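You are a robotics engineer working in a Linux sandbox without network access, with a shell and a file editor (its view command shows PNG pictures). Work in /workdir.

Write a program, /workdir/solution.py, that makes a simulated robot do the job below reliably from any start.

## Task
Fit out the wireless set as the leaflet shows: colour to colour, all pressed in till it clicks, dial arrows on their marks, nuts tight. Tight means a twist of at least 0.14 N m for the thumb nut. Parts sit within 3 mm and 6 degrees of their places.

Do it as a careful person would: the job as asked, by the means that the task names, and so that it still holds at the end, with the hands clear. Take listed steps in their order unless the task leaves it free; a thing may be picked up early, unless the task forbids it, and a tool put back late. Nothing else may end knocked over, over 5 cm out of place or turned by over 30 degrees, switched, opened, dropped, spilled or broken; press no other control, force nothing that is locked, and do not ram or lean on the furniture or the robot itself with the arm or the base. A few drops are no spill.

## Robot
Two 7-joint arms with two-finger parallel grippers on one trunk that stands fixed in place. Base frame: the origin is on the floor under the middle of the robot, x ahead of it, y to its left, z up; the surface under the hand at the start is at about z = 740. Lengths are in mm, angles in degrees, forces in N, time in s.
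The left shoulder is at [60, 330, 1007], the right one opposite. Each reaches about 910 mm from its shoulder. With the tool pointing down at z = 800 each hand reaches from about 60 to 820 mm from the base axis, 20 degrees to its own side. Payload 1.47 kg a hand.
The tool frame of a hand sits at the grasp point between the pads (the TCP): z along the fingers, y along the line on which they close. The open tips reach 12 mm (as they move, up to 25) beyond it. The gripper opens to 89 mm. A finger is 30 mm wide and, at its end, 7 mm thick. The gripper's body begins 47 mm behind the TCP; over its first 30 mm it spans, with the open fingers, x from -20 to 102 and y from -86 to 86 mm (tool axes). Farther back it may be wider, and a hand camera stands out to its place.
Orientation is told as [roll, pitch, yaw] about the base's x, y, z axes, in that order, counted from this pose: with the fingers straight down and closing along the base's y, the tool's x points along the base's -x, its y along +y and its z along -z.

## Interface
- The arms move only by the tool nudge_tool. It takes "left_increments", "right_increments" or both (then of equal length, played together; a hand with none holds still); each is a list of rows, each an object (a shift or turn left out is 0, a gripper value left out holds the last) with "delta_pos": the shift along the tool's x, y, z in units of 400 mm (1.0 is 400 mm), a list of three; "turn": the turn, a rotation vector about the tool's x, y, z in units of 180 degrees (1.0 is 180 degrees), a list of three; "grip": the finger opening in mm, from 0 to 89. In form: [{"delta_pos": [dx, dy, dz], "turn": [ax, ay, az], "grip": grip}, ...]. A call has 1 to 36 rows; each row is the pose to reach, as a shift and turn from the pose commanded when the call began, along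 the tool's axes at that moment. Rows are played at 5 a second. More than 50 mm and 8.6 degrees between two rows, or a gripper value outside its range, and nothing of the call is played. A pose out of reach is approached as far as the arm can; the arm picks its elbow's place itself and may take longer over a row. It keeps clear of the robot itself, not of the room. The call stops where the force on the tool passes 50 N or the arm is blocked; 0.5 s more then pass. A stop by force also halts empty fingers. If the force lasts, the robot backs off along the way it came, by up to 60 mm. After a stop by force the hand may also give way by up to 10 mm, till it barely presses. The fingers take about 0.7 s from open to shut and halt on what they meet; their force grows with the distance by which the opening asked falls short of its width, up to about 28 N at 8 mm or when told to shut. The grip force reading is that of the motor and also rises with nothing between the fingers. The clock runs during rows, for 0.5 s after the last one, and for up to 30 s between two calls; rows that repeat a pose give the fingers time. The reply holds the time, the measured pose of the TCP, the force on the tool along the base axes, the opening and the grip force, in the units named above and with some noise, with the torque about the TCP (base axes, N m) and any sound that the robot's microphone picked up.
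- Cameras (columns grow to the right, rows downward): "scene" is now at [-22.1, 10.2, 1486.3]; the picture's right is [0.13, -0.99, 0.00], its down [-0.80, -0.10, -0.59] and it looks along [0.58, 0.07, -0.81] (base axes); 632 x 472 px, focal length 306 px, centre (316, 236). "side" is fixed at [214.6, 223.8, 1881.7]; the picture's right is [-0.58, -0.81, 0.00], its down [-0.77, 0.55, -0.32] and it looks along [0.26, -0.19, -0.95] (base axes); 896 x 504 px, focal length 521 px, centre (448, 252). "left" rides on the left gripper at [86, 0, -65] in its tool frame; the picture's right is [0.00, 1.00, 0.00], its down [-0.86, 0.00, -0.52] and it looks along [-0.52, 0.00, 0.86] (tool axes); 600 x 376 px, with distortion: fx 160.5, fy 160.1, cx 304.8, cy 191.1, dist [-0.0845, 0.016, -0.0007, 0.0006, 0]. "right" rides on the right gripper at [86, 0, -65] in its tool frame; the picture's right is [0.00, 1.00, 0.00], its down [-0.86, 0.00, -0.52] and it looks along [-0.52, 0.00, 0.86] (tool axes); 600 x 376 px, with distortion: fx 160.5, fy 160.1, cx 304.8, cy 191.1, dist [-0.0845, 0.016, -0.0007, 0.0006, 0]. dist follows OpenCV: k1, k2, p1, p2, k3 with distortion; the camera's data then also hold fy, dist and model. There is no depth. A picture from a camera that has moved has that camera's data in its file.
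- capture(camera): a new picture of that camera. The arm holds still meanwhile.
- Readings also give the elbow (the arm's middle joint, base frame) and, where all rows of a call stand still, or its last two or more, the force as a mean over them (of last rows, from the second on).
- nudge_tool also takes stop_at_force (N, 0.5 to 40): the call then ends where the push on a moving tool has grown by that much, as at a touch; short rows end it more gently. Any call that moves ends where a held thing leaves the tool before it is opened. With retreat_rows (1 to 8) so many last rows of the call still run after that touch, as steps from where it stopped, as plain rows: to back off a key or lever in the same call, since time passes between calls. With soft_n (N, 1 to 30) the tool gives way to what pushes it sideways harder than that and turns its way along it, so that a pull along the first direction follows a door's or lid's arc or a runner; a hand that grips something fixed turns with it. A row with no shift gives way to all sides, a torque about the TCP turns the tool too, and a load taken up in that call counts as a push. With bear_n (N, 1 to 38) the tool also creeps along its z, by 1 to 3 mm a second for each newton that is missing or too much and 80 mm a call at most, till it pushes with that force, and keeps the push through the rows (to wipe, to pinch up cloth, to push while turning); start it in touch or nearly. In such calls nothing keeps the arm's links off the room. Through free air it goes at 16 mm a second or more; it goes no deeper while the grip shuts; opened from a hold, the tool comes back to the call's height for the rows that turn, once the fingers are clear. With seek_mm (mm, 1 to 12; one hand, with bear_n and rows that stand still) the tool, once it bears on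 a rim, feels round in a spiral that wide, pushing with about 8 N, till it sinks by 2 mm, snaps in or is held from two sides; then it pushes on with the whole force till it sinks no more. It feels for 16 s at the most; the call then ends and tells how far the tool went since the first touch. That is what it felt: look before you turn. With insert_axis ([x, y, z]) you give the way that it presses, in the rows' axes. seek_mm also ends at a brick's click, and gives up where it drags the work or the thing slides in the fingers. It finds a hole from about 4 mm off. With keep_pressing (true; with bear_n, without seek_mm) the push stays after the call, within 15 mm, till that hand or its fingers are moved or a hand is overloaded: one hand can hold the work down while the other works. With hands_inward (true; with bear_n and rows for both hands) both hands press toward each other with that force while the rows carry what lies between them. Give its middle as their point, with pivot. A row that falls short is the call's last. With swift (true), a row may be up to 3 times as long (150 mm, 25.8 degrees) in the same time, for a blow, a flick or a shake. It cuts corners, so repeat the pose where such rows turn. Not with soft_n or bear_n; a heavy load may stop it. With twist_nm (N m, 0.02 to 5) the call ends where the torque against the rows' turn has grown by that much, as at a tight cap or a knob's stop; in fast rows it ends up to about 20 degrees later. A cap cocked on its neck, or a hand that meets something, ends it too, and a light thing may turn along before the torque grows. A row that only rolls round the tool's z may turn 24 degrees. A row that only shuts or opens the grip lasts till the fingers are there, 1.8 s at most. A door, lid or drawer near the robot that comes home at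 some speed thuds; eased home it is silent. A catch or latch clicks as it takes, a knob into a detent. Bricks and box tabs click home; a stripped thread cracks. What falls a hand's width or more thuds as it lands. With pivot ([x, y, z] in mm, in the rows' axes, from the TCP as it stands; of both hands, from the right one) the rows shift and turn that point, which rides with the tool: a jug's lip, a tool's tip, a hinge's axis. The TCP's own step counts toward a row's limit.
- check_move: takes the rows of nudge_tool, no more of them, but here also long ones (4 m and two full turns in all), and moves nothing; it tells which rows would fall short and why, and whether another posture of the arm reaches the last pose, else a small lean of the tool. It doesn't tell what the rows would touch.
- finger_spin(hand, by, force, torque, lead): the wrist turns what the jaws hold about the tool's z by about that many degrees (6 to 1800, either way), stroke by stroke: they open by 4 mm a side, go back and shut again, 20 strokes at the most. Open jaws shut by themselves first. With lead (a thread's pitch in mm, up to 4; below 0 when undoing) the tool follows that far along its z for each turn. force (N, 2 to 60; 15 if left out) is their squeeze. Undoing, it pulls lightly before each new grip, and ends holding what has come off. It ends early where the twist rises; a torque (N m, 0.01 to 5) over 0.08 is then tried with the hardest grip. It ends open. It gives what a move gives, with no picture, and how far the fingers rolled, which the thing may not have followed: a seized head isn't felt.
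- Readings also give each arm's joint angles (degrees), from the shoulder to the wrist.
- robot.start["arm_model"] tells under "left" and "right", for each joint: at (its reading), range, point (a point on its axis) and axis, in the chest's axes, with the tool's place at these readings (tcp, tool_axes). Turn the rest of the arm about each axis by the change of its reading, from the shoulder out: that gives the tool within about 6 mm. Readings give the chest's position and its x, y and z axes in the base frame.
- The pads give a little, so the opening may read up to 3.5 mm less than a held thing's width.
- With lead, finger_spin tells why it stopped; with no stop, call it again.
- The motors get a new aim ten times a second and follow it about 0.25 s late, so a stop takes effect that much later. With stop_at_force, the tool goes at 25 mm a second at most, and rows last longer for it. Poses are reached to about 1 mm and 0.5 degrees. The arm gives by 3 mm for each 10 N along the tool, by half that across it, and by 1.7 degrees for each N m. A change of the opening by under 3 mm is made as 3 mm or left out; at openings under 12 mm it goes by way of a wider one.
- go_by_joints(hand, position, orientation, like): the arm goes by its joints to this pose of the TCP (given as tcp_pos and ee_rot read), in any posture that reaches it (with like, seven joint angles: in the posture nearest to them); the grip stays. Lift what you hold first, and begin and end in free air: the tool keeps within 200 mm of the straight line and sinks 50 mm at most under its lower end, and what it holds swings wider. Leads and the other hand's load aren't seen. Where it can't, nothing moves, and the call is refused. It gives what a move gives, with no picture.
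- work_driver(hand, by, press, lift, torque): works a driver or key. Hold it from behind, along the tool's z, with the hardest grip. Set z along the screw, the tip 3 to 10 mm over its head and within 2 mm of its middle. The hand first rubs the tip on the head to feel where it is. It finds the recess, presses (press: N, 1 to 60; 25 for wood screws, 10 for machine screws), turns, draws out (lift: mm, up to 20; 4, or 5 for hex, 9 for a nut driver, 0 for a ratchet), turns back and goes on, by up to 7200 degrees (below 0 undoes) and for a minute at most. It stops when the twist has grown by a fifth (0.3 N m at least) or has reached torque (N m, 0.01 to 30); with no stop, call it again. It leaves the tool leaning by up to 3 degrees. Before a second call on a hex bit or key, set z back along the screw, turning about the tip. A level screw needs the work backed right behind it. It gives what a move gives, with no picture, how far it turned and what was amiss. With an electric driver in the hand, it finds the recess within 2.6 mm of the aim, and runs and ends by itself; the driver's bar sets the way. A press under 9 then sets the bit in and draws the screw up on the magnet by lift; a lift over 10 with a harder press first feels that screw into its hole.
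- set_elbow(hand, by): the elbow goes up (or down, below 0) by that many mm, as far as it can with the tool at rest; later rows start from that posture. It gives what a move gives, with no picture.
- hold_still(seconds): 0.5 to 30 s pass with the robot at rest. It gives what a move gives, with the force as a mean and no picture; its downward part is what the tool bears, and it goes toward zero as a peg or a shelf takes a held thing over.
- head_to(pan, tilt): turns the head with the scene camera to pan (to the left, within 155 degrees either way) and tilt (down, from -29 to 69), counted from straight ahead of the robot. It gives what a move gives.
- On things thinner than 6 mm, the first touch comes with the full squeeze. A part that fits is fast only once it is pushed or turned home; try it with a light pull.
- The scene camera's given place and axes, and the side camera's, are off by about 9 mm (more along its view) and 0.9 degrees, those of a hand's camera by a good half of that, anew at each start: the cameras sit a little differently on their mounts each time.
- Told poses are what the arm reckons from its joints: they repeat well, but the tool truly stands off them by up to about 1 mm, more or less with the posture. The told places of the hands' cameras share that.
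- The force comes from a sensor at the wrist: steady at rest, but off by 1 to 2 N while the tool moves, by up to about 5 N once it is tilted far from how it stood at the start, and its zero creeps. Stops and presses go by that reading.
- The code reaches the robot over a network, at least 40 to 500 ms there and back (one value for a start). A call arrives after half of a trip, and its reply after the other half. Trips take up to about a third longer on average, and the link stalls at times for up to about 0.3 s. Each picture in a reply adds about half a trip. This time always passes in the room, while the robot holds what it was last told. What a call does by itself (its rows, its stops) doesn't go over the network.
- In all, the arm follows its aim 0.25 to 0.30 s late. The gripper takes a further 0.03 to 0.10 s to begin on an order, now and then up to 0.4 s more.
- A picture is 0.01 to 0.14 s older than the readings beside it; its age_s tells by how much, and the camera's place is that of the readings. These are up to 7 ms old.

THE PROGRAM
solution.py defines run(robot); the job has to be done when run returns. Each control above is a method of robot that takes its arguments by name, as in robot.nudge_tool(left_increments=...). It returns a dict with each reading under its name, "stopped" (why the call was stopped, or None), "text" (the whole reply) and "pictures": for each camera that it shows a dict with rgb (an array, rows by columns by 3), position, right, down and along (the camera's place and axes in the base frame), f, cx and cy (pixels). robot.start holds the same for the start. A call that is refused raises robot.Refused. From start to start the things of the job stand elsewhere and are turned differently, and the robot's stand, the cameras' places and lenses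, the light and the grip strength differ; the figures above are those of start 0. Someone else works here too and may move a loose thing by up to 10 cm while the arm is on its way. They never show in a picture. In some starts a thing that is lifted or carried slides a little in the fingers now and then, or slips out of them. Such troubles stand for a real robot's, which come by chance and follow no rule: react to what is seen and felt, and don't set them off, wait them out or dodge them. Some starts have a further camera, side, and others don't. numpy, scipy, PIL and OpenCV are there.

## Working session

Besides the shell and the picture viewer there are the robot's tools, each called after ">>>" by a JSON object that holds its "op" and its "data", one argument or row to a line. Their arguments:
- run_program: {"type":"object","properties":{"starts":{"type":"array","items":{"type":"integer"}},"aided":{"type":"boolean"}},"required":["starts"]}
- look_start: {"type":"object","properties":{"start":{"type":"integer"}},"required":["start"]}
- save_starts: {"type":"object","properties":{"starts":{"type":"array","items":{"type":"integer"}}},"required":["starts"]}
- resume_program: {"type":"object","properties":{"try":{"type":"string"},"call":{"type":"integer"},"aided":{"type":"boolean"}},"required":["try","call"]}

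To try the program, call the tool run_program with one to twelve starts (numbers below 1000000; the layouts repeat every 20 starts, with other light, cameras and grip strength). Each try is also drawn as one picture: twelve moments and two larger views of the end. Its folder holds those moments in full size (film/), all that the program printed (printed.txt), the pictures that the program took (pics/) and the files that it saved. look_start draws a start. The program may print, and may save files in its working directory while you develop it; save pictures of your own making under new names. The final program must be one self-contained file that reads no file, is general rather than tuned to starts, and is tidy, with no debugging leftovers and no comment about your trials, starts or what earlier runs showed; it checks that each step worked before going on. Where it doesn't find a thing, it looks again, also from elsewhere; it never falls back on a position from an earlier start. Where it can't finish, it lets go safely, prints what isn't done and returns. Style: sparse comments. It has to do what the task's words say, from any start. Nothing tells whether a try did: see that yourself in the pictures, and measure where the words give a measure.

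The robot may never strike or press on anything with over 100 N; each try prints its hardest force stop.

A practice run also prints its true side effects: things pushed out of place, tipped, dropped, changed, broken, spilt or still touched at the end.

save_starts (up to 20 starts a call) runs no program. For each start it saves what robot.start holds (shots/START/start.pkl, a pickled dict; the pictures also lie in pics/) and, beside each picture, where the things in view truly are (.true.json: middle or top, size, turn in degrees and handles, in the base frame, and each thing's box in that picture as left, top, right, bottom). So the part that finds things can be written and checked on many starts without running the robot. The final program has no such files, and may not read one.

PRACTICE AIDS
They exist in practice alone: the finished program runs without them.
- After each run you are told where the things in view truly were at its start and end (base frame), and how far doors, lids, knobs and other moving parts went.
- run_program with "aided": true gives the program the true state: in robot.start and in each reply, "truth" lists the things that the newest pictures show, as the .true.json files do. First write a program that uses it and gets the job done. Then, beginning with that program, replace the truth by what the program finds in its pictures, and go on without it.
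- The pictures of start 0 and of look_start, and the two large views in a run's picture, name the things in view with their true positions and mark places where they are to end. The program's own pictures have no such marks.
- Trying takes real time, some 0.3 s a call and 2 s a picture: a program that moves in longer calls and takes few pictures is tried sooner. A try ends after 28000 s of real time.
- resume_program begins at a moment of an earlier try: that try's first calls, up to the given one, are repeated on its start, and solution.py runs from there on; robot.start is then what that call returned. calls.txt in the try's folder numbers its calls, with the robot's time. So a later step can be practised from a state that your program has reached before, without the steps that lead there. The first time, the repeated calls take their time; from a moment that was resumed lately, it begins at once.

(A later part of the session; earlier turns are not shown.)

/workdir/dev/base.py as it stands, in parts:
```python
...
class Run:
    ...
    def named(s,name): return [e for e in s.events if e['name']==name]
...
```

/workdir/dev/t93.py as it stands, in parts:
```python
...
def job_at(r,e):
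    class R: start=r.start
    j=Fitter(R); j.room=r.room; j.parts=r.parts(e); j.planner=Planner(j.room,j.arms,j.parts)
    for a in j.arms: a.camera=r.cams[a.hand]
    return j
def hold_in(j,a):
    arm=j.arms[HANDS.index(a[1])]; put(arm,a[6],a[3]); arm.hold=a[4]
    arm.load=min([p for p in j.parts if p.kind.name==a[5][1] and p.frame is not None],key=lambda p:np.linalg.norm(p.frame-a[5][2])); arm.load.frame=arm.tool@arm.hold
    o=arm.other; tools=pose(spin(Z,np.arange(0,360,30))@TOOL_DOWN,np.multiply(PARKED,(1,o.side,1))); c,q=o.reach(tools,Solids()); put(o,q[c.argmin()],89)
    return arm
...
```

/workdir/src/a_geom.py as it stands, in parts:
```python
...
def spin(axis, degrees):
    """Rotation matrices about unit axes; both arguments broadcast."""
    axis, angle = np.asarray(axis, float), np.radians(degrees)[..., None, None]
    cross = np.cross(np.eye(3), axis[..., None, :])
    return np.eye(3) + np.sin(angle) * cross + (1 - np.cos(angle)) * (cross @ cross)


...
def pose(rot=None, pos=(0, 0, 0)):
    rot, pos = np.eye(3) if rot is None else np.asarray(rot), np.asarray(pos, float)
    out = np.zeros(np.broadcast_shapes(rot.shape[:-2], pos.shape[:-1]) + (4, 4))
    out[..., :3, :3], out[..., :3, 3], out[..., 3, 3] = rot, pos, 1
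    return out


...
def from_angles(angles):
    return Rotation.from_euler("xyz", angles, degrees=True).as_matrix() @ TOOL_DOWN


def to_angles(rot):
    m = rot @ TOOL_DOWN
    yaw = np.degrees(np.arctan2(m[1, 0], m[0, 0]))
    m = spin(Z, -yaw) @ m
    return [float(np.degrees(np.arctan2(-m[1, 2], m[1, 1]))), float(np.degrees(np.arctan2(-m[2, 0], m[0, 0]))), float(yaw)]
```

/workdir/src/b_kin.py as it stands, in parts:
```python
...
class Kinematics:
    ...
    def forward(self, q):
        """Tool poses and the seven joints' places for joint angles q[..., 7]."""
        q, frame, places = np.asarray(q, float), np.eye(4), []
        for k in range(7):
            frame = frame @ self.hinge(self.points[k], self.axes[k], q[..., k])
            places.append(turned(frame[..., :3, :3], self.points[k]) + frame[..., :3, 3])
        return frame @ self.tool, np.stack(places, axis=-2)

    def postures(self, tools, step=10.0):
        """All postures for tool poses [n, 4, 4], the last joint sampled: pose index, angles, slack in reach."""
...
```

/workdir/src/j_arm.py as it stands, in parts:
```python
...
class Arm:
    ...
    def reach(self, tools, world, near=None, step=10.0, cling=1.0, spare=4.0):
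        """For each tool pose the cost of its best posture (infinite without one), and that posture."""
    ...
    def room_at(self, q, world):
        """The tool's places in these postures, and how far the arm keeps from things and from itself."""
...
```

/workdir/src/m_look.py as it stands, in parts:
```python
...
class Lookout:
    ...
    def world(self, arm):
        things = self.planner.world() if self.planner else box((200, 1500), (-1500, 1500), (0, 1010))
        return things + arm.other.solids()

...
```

```bash
cd /workdir && cat > dev/t101.py <<'EOF'
import sys; A=sys.argv[1:]; sys.argv=sys.argv[:1]
exec(open('/workdir/dev/t93.py').read())
r=Run('018_start804'); e=[e for e in r.named('hand_over') if e['n0']==632][0]; j=job_at(r,e); arm=hold_in(j,e['args'][0])
j.room.case=pose(spin(Z,-90),[595,130,0]); print(r.d['room']['case'][:3,3])
print('q632',arm.q)
like=np.array([-24,31,31,142,-68,-71,-10.]); stop=np.array([-19,38,-1,115,-119,-64,27.])
T=arm.kin.forward(like)[0]; print('target',T[:3,3],to_angles(T[:3,:3])); print('stop',arm.kin.forward(stop)[0][:3,3])
t633=pose(from_angles([0,46,90]),[433.8,320.7,876.4]); w=j.world(arm)
c,(q,)=arm.reach(t633[None],w,arm.q,4.0,3.0); print('q633~',q)
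for a in (q,):
    Q=np.linspace(a,like,9); p,g=arm.room_at(Q,w)
    for x,y,z in zip(Q,p,g): print(x.round(),y.round(),z.round())
_,Q,_=arm.kin.postures(T[None],3.)
for x in Q[np.argsort(np.abs(Q-like).max(1))[:60:4]]: print('  ik',x.round())
EOF
python dev/t101.py
```

```text
[566.52  93.82   0.  ]
q632 [ -16.1   39.1  -13.9  112.  -128.   -69.7   23.9]
target [462.46  55.86 997.62] [-87.12382615840532, 76.12181278911085, 23.69126217038481]
stop [468.09 241.57 841.82]
q633~ [ -14.91   32.41  -14.61  111.89 -130.64  -73.33   30.  ]
[ -15.   32.  -15.  112. -131.  -73.   30.] [434. 321. 876.] 41.0
[ -16.   32.   -9.  116. -123.  -73.   25.] [446. 272. 889.] 47.0
[ -17.   32.   -3.  119. -115.  -73.   20.] [455. 227. 905.] 61.0
[ -18.   32.    2.  123. -107.  -72.   15.] [461. 188. 922.] 66.0
[-19.  32.   8. 127. -99. -72.  10.] [466. 153. 941.] 82.0
[-21.  32.  14. 131. -91. -72.   5.] [468. 123. 959.] 62.0
[-22.  31.  20. 134. -84. -72.   0.] [468.  97. 974.] 55.0
[-23.  31.  25. 138. -76. -71.  -5.] [467.  75. 988.] 61.0
[-24.  31.  31. 142. -68. -71. -10.] [462.  56. 998.] 74.0
  ik [-28.  32.  35. 142. -69. -69. -11.]
  ik [ -3.  27.  10. 141. -65. -80.  -5.]
  ik [ 10.  27.  -3. 140. -63. -85.  -2.]
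  ik [-65.  71.  71. 149. -69. -28. -38.]
  ik [-68.  77.  74. 151. -62. -23. -47.]
  ik [-70.  81.  76. 153. -51. -19. -59.]
  ik [-71.  83.  79. 155. -42. -18. -68.]
  ik [-72.  85.  81. 156. -32. -17. -77.]
  ik [ -70.   96.   79.  138. -126.   -3.   10.]
  ik [ -69.   94.   80.  135. -138.   -5.   25.]
  ik [-72.  86.  82. 157. -25. -17. -83.]
  ik [-72.  87.  83. 157. -22. -16. -86.]
  ik [-72.  87.  84. 157. -19. -16. -89.]
  ik [ -69.   92.   82.  133. -151.   -6.   40.]
  ik [ -68.   92.   83.  132. -156.   -6.   46.]
```

```bash
cd /workdir && wc -l src/*.py
```

```text
   105 src/a_geom.py
    66 src/b_kin.py
    88 src/c_solid.py
   100 src/d_view.py
   146 src/e_case.py
   137 src/f_shape.py
    97 src/g_fit.py
   145 src/h_room.py
   234 src/i_find.py
   273 src/j_arm.py
   132 src/k_grasp.py
   194 src/l_plan.py
   348 src/m_look.py
   486 src/n_job.py
  2551 total
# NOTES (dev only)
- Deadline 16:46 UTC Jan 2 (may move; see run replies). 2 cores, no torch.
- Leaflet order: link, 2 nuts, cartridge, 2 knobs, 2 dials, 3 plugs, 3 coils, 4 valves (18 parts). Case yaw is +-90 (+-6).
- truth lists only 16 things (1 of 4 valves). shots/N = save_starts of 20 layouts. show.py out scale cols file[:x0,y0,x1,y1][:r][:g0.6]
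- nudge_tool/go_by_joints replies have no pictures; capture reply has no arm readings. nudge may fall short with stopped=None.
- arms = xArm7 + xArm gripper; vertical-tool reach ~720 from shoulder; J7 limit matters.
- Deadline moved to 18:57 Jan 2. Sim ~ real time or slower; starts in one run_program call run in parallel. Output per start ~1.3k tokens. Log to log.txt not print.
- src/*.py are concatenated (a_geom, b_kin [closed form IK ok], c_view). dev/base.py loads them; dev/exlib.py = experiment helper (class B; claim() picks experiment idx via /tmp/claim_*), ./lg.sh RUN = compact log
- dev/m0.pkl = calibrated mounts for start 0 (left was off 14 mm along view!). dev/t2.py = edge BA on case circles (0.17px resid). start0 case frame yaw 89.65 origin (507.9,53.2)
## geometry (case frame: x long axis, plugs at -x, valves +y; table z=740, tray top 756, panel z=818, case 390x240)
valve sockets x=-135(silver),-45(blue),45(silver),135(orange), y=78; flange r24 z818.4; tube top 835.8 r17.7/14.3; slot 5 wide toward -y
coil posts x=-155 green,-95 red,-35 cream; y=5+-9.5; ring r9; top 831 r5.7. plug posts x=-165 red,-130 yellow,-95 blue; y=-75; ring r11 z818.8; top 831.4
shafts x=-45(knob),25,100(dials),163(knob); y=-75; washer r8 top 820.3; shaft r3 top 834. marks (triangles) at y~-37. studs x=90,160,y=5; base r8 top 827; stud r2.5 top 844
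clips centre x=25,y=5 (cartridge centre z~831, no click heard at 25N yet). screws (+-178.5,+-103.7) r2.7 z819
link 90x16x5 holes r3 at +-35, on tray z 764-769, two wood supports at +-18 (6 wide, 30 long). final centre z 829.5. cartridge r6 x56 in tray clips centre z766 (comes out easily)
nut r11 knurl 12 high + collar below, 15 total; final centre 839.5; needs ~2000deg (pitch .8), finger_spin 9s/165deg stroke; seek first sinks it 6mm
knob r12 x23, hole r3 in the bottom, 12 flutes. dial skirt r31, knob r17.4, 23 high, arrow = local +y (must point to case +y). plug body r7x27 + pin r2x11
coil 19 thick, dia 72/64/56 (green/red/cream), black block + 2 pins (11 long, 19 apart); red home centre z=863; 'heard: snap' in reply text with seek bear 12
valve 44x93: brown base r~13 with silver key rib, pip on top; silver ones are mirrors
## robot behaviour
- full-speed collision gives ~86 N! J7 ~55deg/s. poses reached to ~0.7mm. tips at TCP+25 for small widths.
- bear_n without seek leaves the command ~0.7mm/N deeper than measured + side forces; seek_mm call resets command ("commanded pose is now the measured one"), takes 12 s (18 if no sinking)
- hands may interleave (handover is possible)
gripper (tool frame): pad 30 wide x37 long, 7 thick at tip(9 from 10 back); tip(w)=12+sqrt(55^2-(35.5-(89-w)/2)^2)-42; knuckle z -18..-45, y w/2-2..w/2+17; linkage corner z-50,y=w/2+40;
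 body z<-47: y+-48, x+-20 widening to +-38 at z-140; camera = 20mm cube centred (91.7,0,-74.4) on a stalk => camera-low tilt up to ~42deg on a table, camera-high ~65
```

```bash
cd /workdir && cat src/j_arm.py
```

```text
# ---------------------------------------------------------------- the arms

CAMERA = pose(np.array([[0, 1, 0], [-0.8551, 0, -0.5184], [-0.5184, 0, 0.8551]]).T, [86, 0, -65])
BODY = np.array([(x, y, -63, 17) for x in (-6, 6) for y in (-33, 0, 33)]
                + [(0, -20, -105, 33), (0, 20, -105, 33), (0, 0, -145, 46), (0, 0, -200, 47), (0, 0, -255, 50), (92, 0, -74, 19), (62, 0, -105, 18)], float)
BETWEEN_FINGERS = np.array([(0, y, 3, 9) for y in (-24, 0, 24)], float)
LIMB = np.array([np.eye(7)[a] * (1 - share) + np.eye(7)[b] * share
                 for a, b, share in ((4, 3, 0), (4, 3, 0.25), (4, 3, 0.5), (4, 3, 0.75), (4, 3, 1), (2, 0, 0.1), (2, 0, 0.5))])
LIMB_RADII = np.array([70, 62, 62, 62, 68, 62, 62.0])
TRUNK = post(75, 700, 1070, 60, 330) + post(75, 700, 1070, 60, -330) + post(60, 700, 1560, -30, 0) + box((-300, 160), (-700, 700), (0, 745))


def finger_spheres(width):
    """Centres and radii of spheres that fill both fingers; the first eight are the tips' corners."""
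    finger = [(x, y, 0, 0) for x in (-15, 15) for y in (0, 7)] + [(x, 3.5, 3.5, 3.5) for x in (-11.5, -4, 4, 11.5)]
    finger += [(x, 4.5, back, 4.5) for x in (-10.5, 0, 10.5) for back in (12, 22, 33)]
    finger += [(x, 8.5, back, 8.5) for x in (-5, 5) for back in (48, 61)] + [(0, 19, 62, 10), (0, 31, 72, 11)]
    return np.array([(x, side * (width / 2 + y), tip_reach(width) - back, r) for x, y, back, r in finger for side in (-1, 1)])


FINGERS = np.array([finger_spheres(width) for width in range(90)])


def clearance(frames, spheres, world):
    return np.min(world.distance(carry(frames, spheres[..., :3])) - spheres[..., 3], axis=-1)


def balls(centres, radii):
    return Solids(pose(pos=centres), np.outer(radii, (0.95, 0.95, 0.9)), np.ones(len(radii)))


class Arm:
    def __init__(self, robot, hand, state):
        self.robot, self.hand, self.state, self.camera = robot, hand, state, Camera()
        self.kin = Kinematics(robot.start["arm_model"][hand], pose(np.array(state["chest axes"]).T, state["chest position"]))
        self.side = np.sign(self.kin.shoulder[1])
        self.aim, self.stopped, self.trail = self.tool, None, [self.q] * 8
        self.load, self.hold, self.grasp, self.other = None, None, None, None

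    @property
    def tool(self):
        return pose(from_angles(self.state[f"{self.hand}_ee_rot"]), self.state[f"{self.hand}_tcp_pos"])

    @property
    def q(self):
        return np.array(self.state[f"{self.hand}_joint angles"], float)

    @property
    def width(self):
        return self.state[f"{self.hand}_grip_width"]

    @property
    def force(self):
        return np.array(self.state[f"{self.hand}_contact_force"])

    @property
    def clicks(self):
        return self.state["clicks"]

    def call(self, control, **arguments):
        try:
            reply = getattr(self.robot, control)(**arguments)
        except self.robot.Refused as refusal:
            raise Trouble(f"{control} was refused: {refusal}") from None
        self.state.update({key: value for key, value in reply.items() if key.startswith(HANDS)})
        self.listen(reply)
        self.stopped = reply["stopped"]
        if self.load:
            self.load.frame = self.tool @ self.hold

    def listen(self, reply):
        self.state["clicks"] += any(line.startswith("heard") and ("snap" in line or "click" in line) for line in reply["text"].splitlines())

    def capture(self):
        reply = self.robot.capture(camera=self.hand)
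        self.listen(reply)
        return View(self.camera, reply["pictures"][self.hand], self.tool, self.width)

    def rows(self, targets, grip=None, step=30.0):
        """Rows that lead from the commanded pose through the targets."""
        frames = [self.aim]
        for target in targets:
            start, way = frames[-1], untwist(inverse(frames[-1]) @ target)
            count = int(max(1, np.ceil(np.linalg.norm(way[:3]) / step), np.ceil(np.linalg.norm(way[3:]) / min(8, step))))
            frames += [between(start, target, (k + 1) / count) for k in range(count)]
        if len(frames) > 37:
            return self.rows(targets, grip, step * 1.1)
        ways = [untwist(inverse(self.aim) @ frame) for frame in frames[1:]]
        extra = {} if grip is None else {"grip": float(np.clip(grip, 0, 89))}
        return [{"delta_pos": (way[:3] / 400).tolist(), "turn": (way[3:] / 180).tolist(), **extra} for way in ways]

    def arrive(self, target):
        miss = untwist(inverse(target) @ self.tool)
        there = not self.stopped and np.linalg.norm(miss[:3]) < 1.6 and np.linalg.norm(miss[3:]) < 1
        self.aim = target if there else self.tool
        return there

    def nudge(self, *targets, grip=None, step=30.0, **options):
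        """Move in straight lines; gives whether the tool got there."""
        self.call("nudge_tool", **{f"{self.hand}_increments": self.rows(targets, grip, step)}, **options)
        return self.arrive(targets[-1])

    def move(self, *targets, grip=None, step=10.0):
        """Move through free air, and make up for a miss."""
        if not (self.nudge(*targets, grip=grip, step=step) or self.stopped):
            self.nudge(targets[-1], step=step)
        if self.stopped:
            raise Trouble(f"the {self.hand} hand was stopped: {self.stopped}")

    def bear(self, force, seek):
        """Feel downward for a hole and push into it."""
        down = (-self.aim[2, :3]).tolist()
        self.call("nudge_tool", **{f"{self.hand}_increments": self.rows([self.aim] * 3)}, bear_n=force, seek_mm=seek, insert_axis=down)
        self.aim = self.tool

    def touch(self, depth, force=4):
        """Go down slowly, by so much at most, till something is felt."""
        self.nudge(shifted(self.aim, -depth * Z), stop_at_force=force, step=1.3)

    def push(self, force, depth=12.0):
        """Press down in steps till it clicks, steering against the arm's sideways give; gives how far the tool sank."""
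        start, zero, clicks = self.tool, self.force, self.clicks
        target = shifted(self.aim, -5 * Z)
        for _ in range(14):
            self.nudge(target, target, step=2.5)
            self.aim = self.tool if self.stopped else target
            load, sunk = self.force - zero, start[2, 3] - self.tool[2, 3]
            here = shifted(start, -sunk * Z)
            if self.stopped or self.clicks > clicks or load[2] > force - 1.5 or sunk > depth:
                break
            lead = untwist(inverse(self.tool) @ shifted(target, 0.3 * load * (1, 1, 0)))
            target = here @ twist(lead * min(load[2] + 8, force) / load[2]) if load[2] > 4 else shifted(target, -4 * Z)
        stopped = self.stopped
        self.nudge(here, step=5)
        self.stopped = self.stopped or stopped
        return sunk

    def grip(self, width):
        self.call("nudge_tool", **{f"{self.hand}_increments": [{"grip": float(np.clip(width, 0, 89))}]})

    def spheres(self):
        load = [] if self.load is None else [np.pad(carry(self.hold, self.load.kind.shape.skin[::5, :3]), ((0, 0), (0, 1)), constant_values=3)]
        return np.concatenate([finger_spheres(self.width)[np.r_[0:8, 34:46]], BODY] + load)

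    def solids(self):
        limb = balls(LIMB @ self.kin.forward(self.q)[1], LIMB_RADII)
        hand = (gripper_solids(self.width) + balls(BODY[6:, :3], BODY[6:, 3])).moved(self.tool)
        return limb + hand + (self.load.solids if self.load else Solids())

    def limb_clearance(self, places, world):
        return np.min((world + TRUNK).distance(LIMB[:5] @ places) - LIMB_RADII[:5], axis=-1)

    def reach(self, tools, world, near=None, step=10.0, cling=1.0, spare=4.0):
        """For each tool pose the cost of its best posture (infinite without one), and that posture."""
        costs, best = np.full(len(tools), np.inf), np.zeros((len(tools), 7))
        index, q, slack = self.kin.postures(tools, step) if len(tools) else ([], None, None)
        if not len(index):
            return costs, best
        places, room = self.kin.forward(q)[1], np.minimum(q - self.kin.low, self.kin.high - q)
        cost = (np.sum((np.maximum(25 - room, 0) / 12) ** 2, axis=1) + (np.maximum(30 - slack, 0) / 16) ** 2 + (np.maximum(slack - 390, 0) / 45) ** 2
                + (np.maximum(20 - np.abs(q[:, 5]), 0) / 12) ** 2 + (np.maximum(1300 - places[:, 3, 2], 0) / 170) ** 2
                + (np.maximum(8 - np.abs(q[:, 1]), 0) / 8) ** 2 + (q[:, 2] / 80) ** 2 + np.abs(q[:, 4]) / 200)
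        if near is not None:
            cost += cling * (np.max(np.abs(q - near), axis=1) / 100 + np.sum(np.abs(q - near)[:, :6], axis=1) / 300)
        order = np.lexsort((cost, index))
        order = order[(np.arange(len(order)) - np.searchsorted(index[order], index[order]) < 6) & (slack[order] > spare) & (room[order].min(axis=1) > 6)]
        order = order[self.limb_clearance(places[order], world[(world.halves.max(axis=1) > 50) | (world.frames[:, 2, 3] > 920)]) > 8][::-1]
        costs[index[order]], best[index[order]] = cost[order], q[order]
        return costs, best

    def room_at(self, q, world):
        """The tool's places in these postures, and how far the arm keeps from things and from itself."""
        tools, places = self.kin.forward(q)
        spheres = self.spheres()
        points = carry(tools, spheres[:, :3])
        own = np.linalg.norm(points[:, :, None] - (LIMB[3:] @ places)[:, None], axis=-1) - LIMB_RADII[3:]
        hand = np.minimum((world + TRUNK).distance(points), own.min(axis=-1) + 20) - spheres[:, 3]
        return tools[:, :3, 3], np.minimum(hand.min(axis=-1), self.limb_clearance(places, world))

    def way_cost(self, a, b, world, bounds):
        """What it costs to turn the joints evenly from a to b: more for passing near things, infinite for coming too near."""
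        turn = np.abs(b - a).max()
        points, gap = self.room_at(np.linspace(a, b, int(turn / 4) + 3), world)
        gone = np.linspace(0, 1, len(gap)) * (np.linalg.norm(points[-1] - points[0]) + turn)
        need, wish = (np.minimum(most, np.minimum(gap[0] + rate * gone, gap[-1] + rate * gone[::-1]) - 3) for most, rate in ((16, 0.1), (45, 0.25)))
        outside = 0 if bounds is None else np.sum(~bounds(points) & (np.minimum(gone, gone[::-1]) > 70))
        return turn + 40 + np.maximum(wish - gap, 0).sum() + 30 * outside if np.all(gap >= need) else np.inf

    def stations(self, start, goal, world, spare):
        """Postures by which a way may pass: above its ends, high over the table, where the arm came by, and so many at random."""
        dice, found = np.random.default_rng(spare), []
        for q, tool in zip((start, goal), self.kin.forward([start, goal])[0]):
            inward = unit((np.array([480, self.side * 100, 0]) - tool[:3, 3]) * (1, 1, 0))
            lifts = shifted(tool, np.array([(up * Z + aside * inward) for up in (0, 50, 110, 190, 280) for aside in (0, 60, 140)])[1:])
            found += [self.reach(lifts, world, q, 4.0, 3.0)]
        high = pose(spin(Z, np.arange(0, 360, 45))[:, None] @ TOOL_DOWN, [(430, self.side * y, 1080) for y in (0, 180, 360)])
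        found += [self.reach(high.reshape(-1, 4, 4), world, (start + goal) / 2)]
        anywhere = np.linspace(start, goal, spare) + dice.normal(0, 25, (spare, 7))
        anywhere = anywhere[(self.kin.margin(anywhere) > 8) & np.all(self.kin.forward(anywhere)[0][:, (0, 2), 3] > (230, 900), axis=1)]
        postures = np.concatenate([q[np.isfinite(cost)] for cost, q in found] + [anywhere, self.trail[-8:]])
        points, gap = self.room_at(postures, world)
        return postures[(gap > np.where(np.arange(len(gap))[::-1] < 8, 12, 20)) & (points[:, 2] < 1250)]

    def find_way(self, goal, world, bounds):
        """The postures along the cheapest clear way to the goal; a stretch is checked only once a way needs it."""
        start = self.q
        if self.way_cost(start, goal, world, bounds) < np.abs(goal - start).max() + 80:
            return [goal]
        for spare in (0, 400):
            nodes = [start, goal, *self.stations(start, goal, world, spare)]
            costs, known = np.abs(np.array(nodes)[:, None] - nodes).max(axis=-1) + 40, set()
            while len(known) < 200 + spare:
                before, way = dijkstra(costs, indices=1, return_predecessors=True)[1], [0]
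                while way[-1] not in (1, -9999):
                    way.append(before[way[-1]])
                if way[-1] != 1:
                    break
                unknown = [pair for pair in zip(way, way[1:]) if pair not in known]
                if not unknown:
                    return [nodes[k] for k in way[1:]]
                for a, b in sorted(unknown, key=min):
                    costs[a, b] = costs[b, a] = self.way_cost(nodes[a], nodes[b], world, bounds)
                    known.add((a, b))
                    if np.isinf(costs[a, b]):
                        break
        raise Trouble("no clear way")

    def astray(self, q):
        """Whether the arm is far from this posture; the first and third joints may stand in for each other."""
        off = self.q - q
        return np.abs(np.r_[off[[1, 3, 4, 5, 6]], off[0] + off[2], off[0] / 3]).max() > 15

    def swing(self, q, tool):
        """Go by the joints, in stages short enough to keep near straight lines."""
        path, turn = self.kin.forward(np.linspace(self.q, q, 11))[0], np.abs(q - self.q).max()
        points = path[:, :3, 3]
        bulge = np.linalg.norm(points - np.linspace(points[0], points[-1], 11), axis=1).max()
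        if bulge < 140 and points[:, 2].min() > points[[0, -1], 2].min() - 30:
            with suppress(Trouble):
                self.call("go_by_joints", hand=self.hand, position=tool[:3, 3].tolist(), orientation=to_angles(tool[:3, :3]), like=q.tolist())
                return self.arrive(tool)
        if turn < 30:
            before, after = self.room_at(np.array([self.q, q]), self.other.solids())[1]
            if after < min(before, 70):
                raise Trouble("the arms would come too close")
            return self.nudge(*path[2:-1:2], tool, step=20, stop_at_force=8)
        half = (self.q + q) / 2
        self.swing(half, path[5])
        if not (self.stopped or self.astray(half)):
            self.swing(q, tool)

    def travel(self, q, tool, world, bounds, stages):
        """Follow a clear way of at most so many stages to the tool pose, planning anew where the arm strays from it."""
        for _ in range(3):
            way = self.find_way(q, world, bounds)
            if len(way) > stages:
                raise Trouble("the way is too winding")
            for via in way:
                self.trail.append(self.q)
                force, target = self.force, tool if via is q else self.kin.forward(via)[0]
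                self.swing(via, target)
                if np.linalg.norm(self.force - force) > 8 and np.linalg.norm((self.tool - target)[:3, 3]) > 3 and not self.stopped:
                    self.nudge(shifted(self.aim, 20 * unit(self.force - force)), step=5)
                    self.stopped = "it met something"
                if self.stopped:
                    raise Trouble(f"the {self.hand} arm was stopped: {self.stopped}")
                if self.astray(via):
                    break
            if np.abs(untwist(inverse(tool) @ self.tool)).max() < 5:
                return
        raise Trouble(f"the {self.hand} arm did not get there")
```

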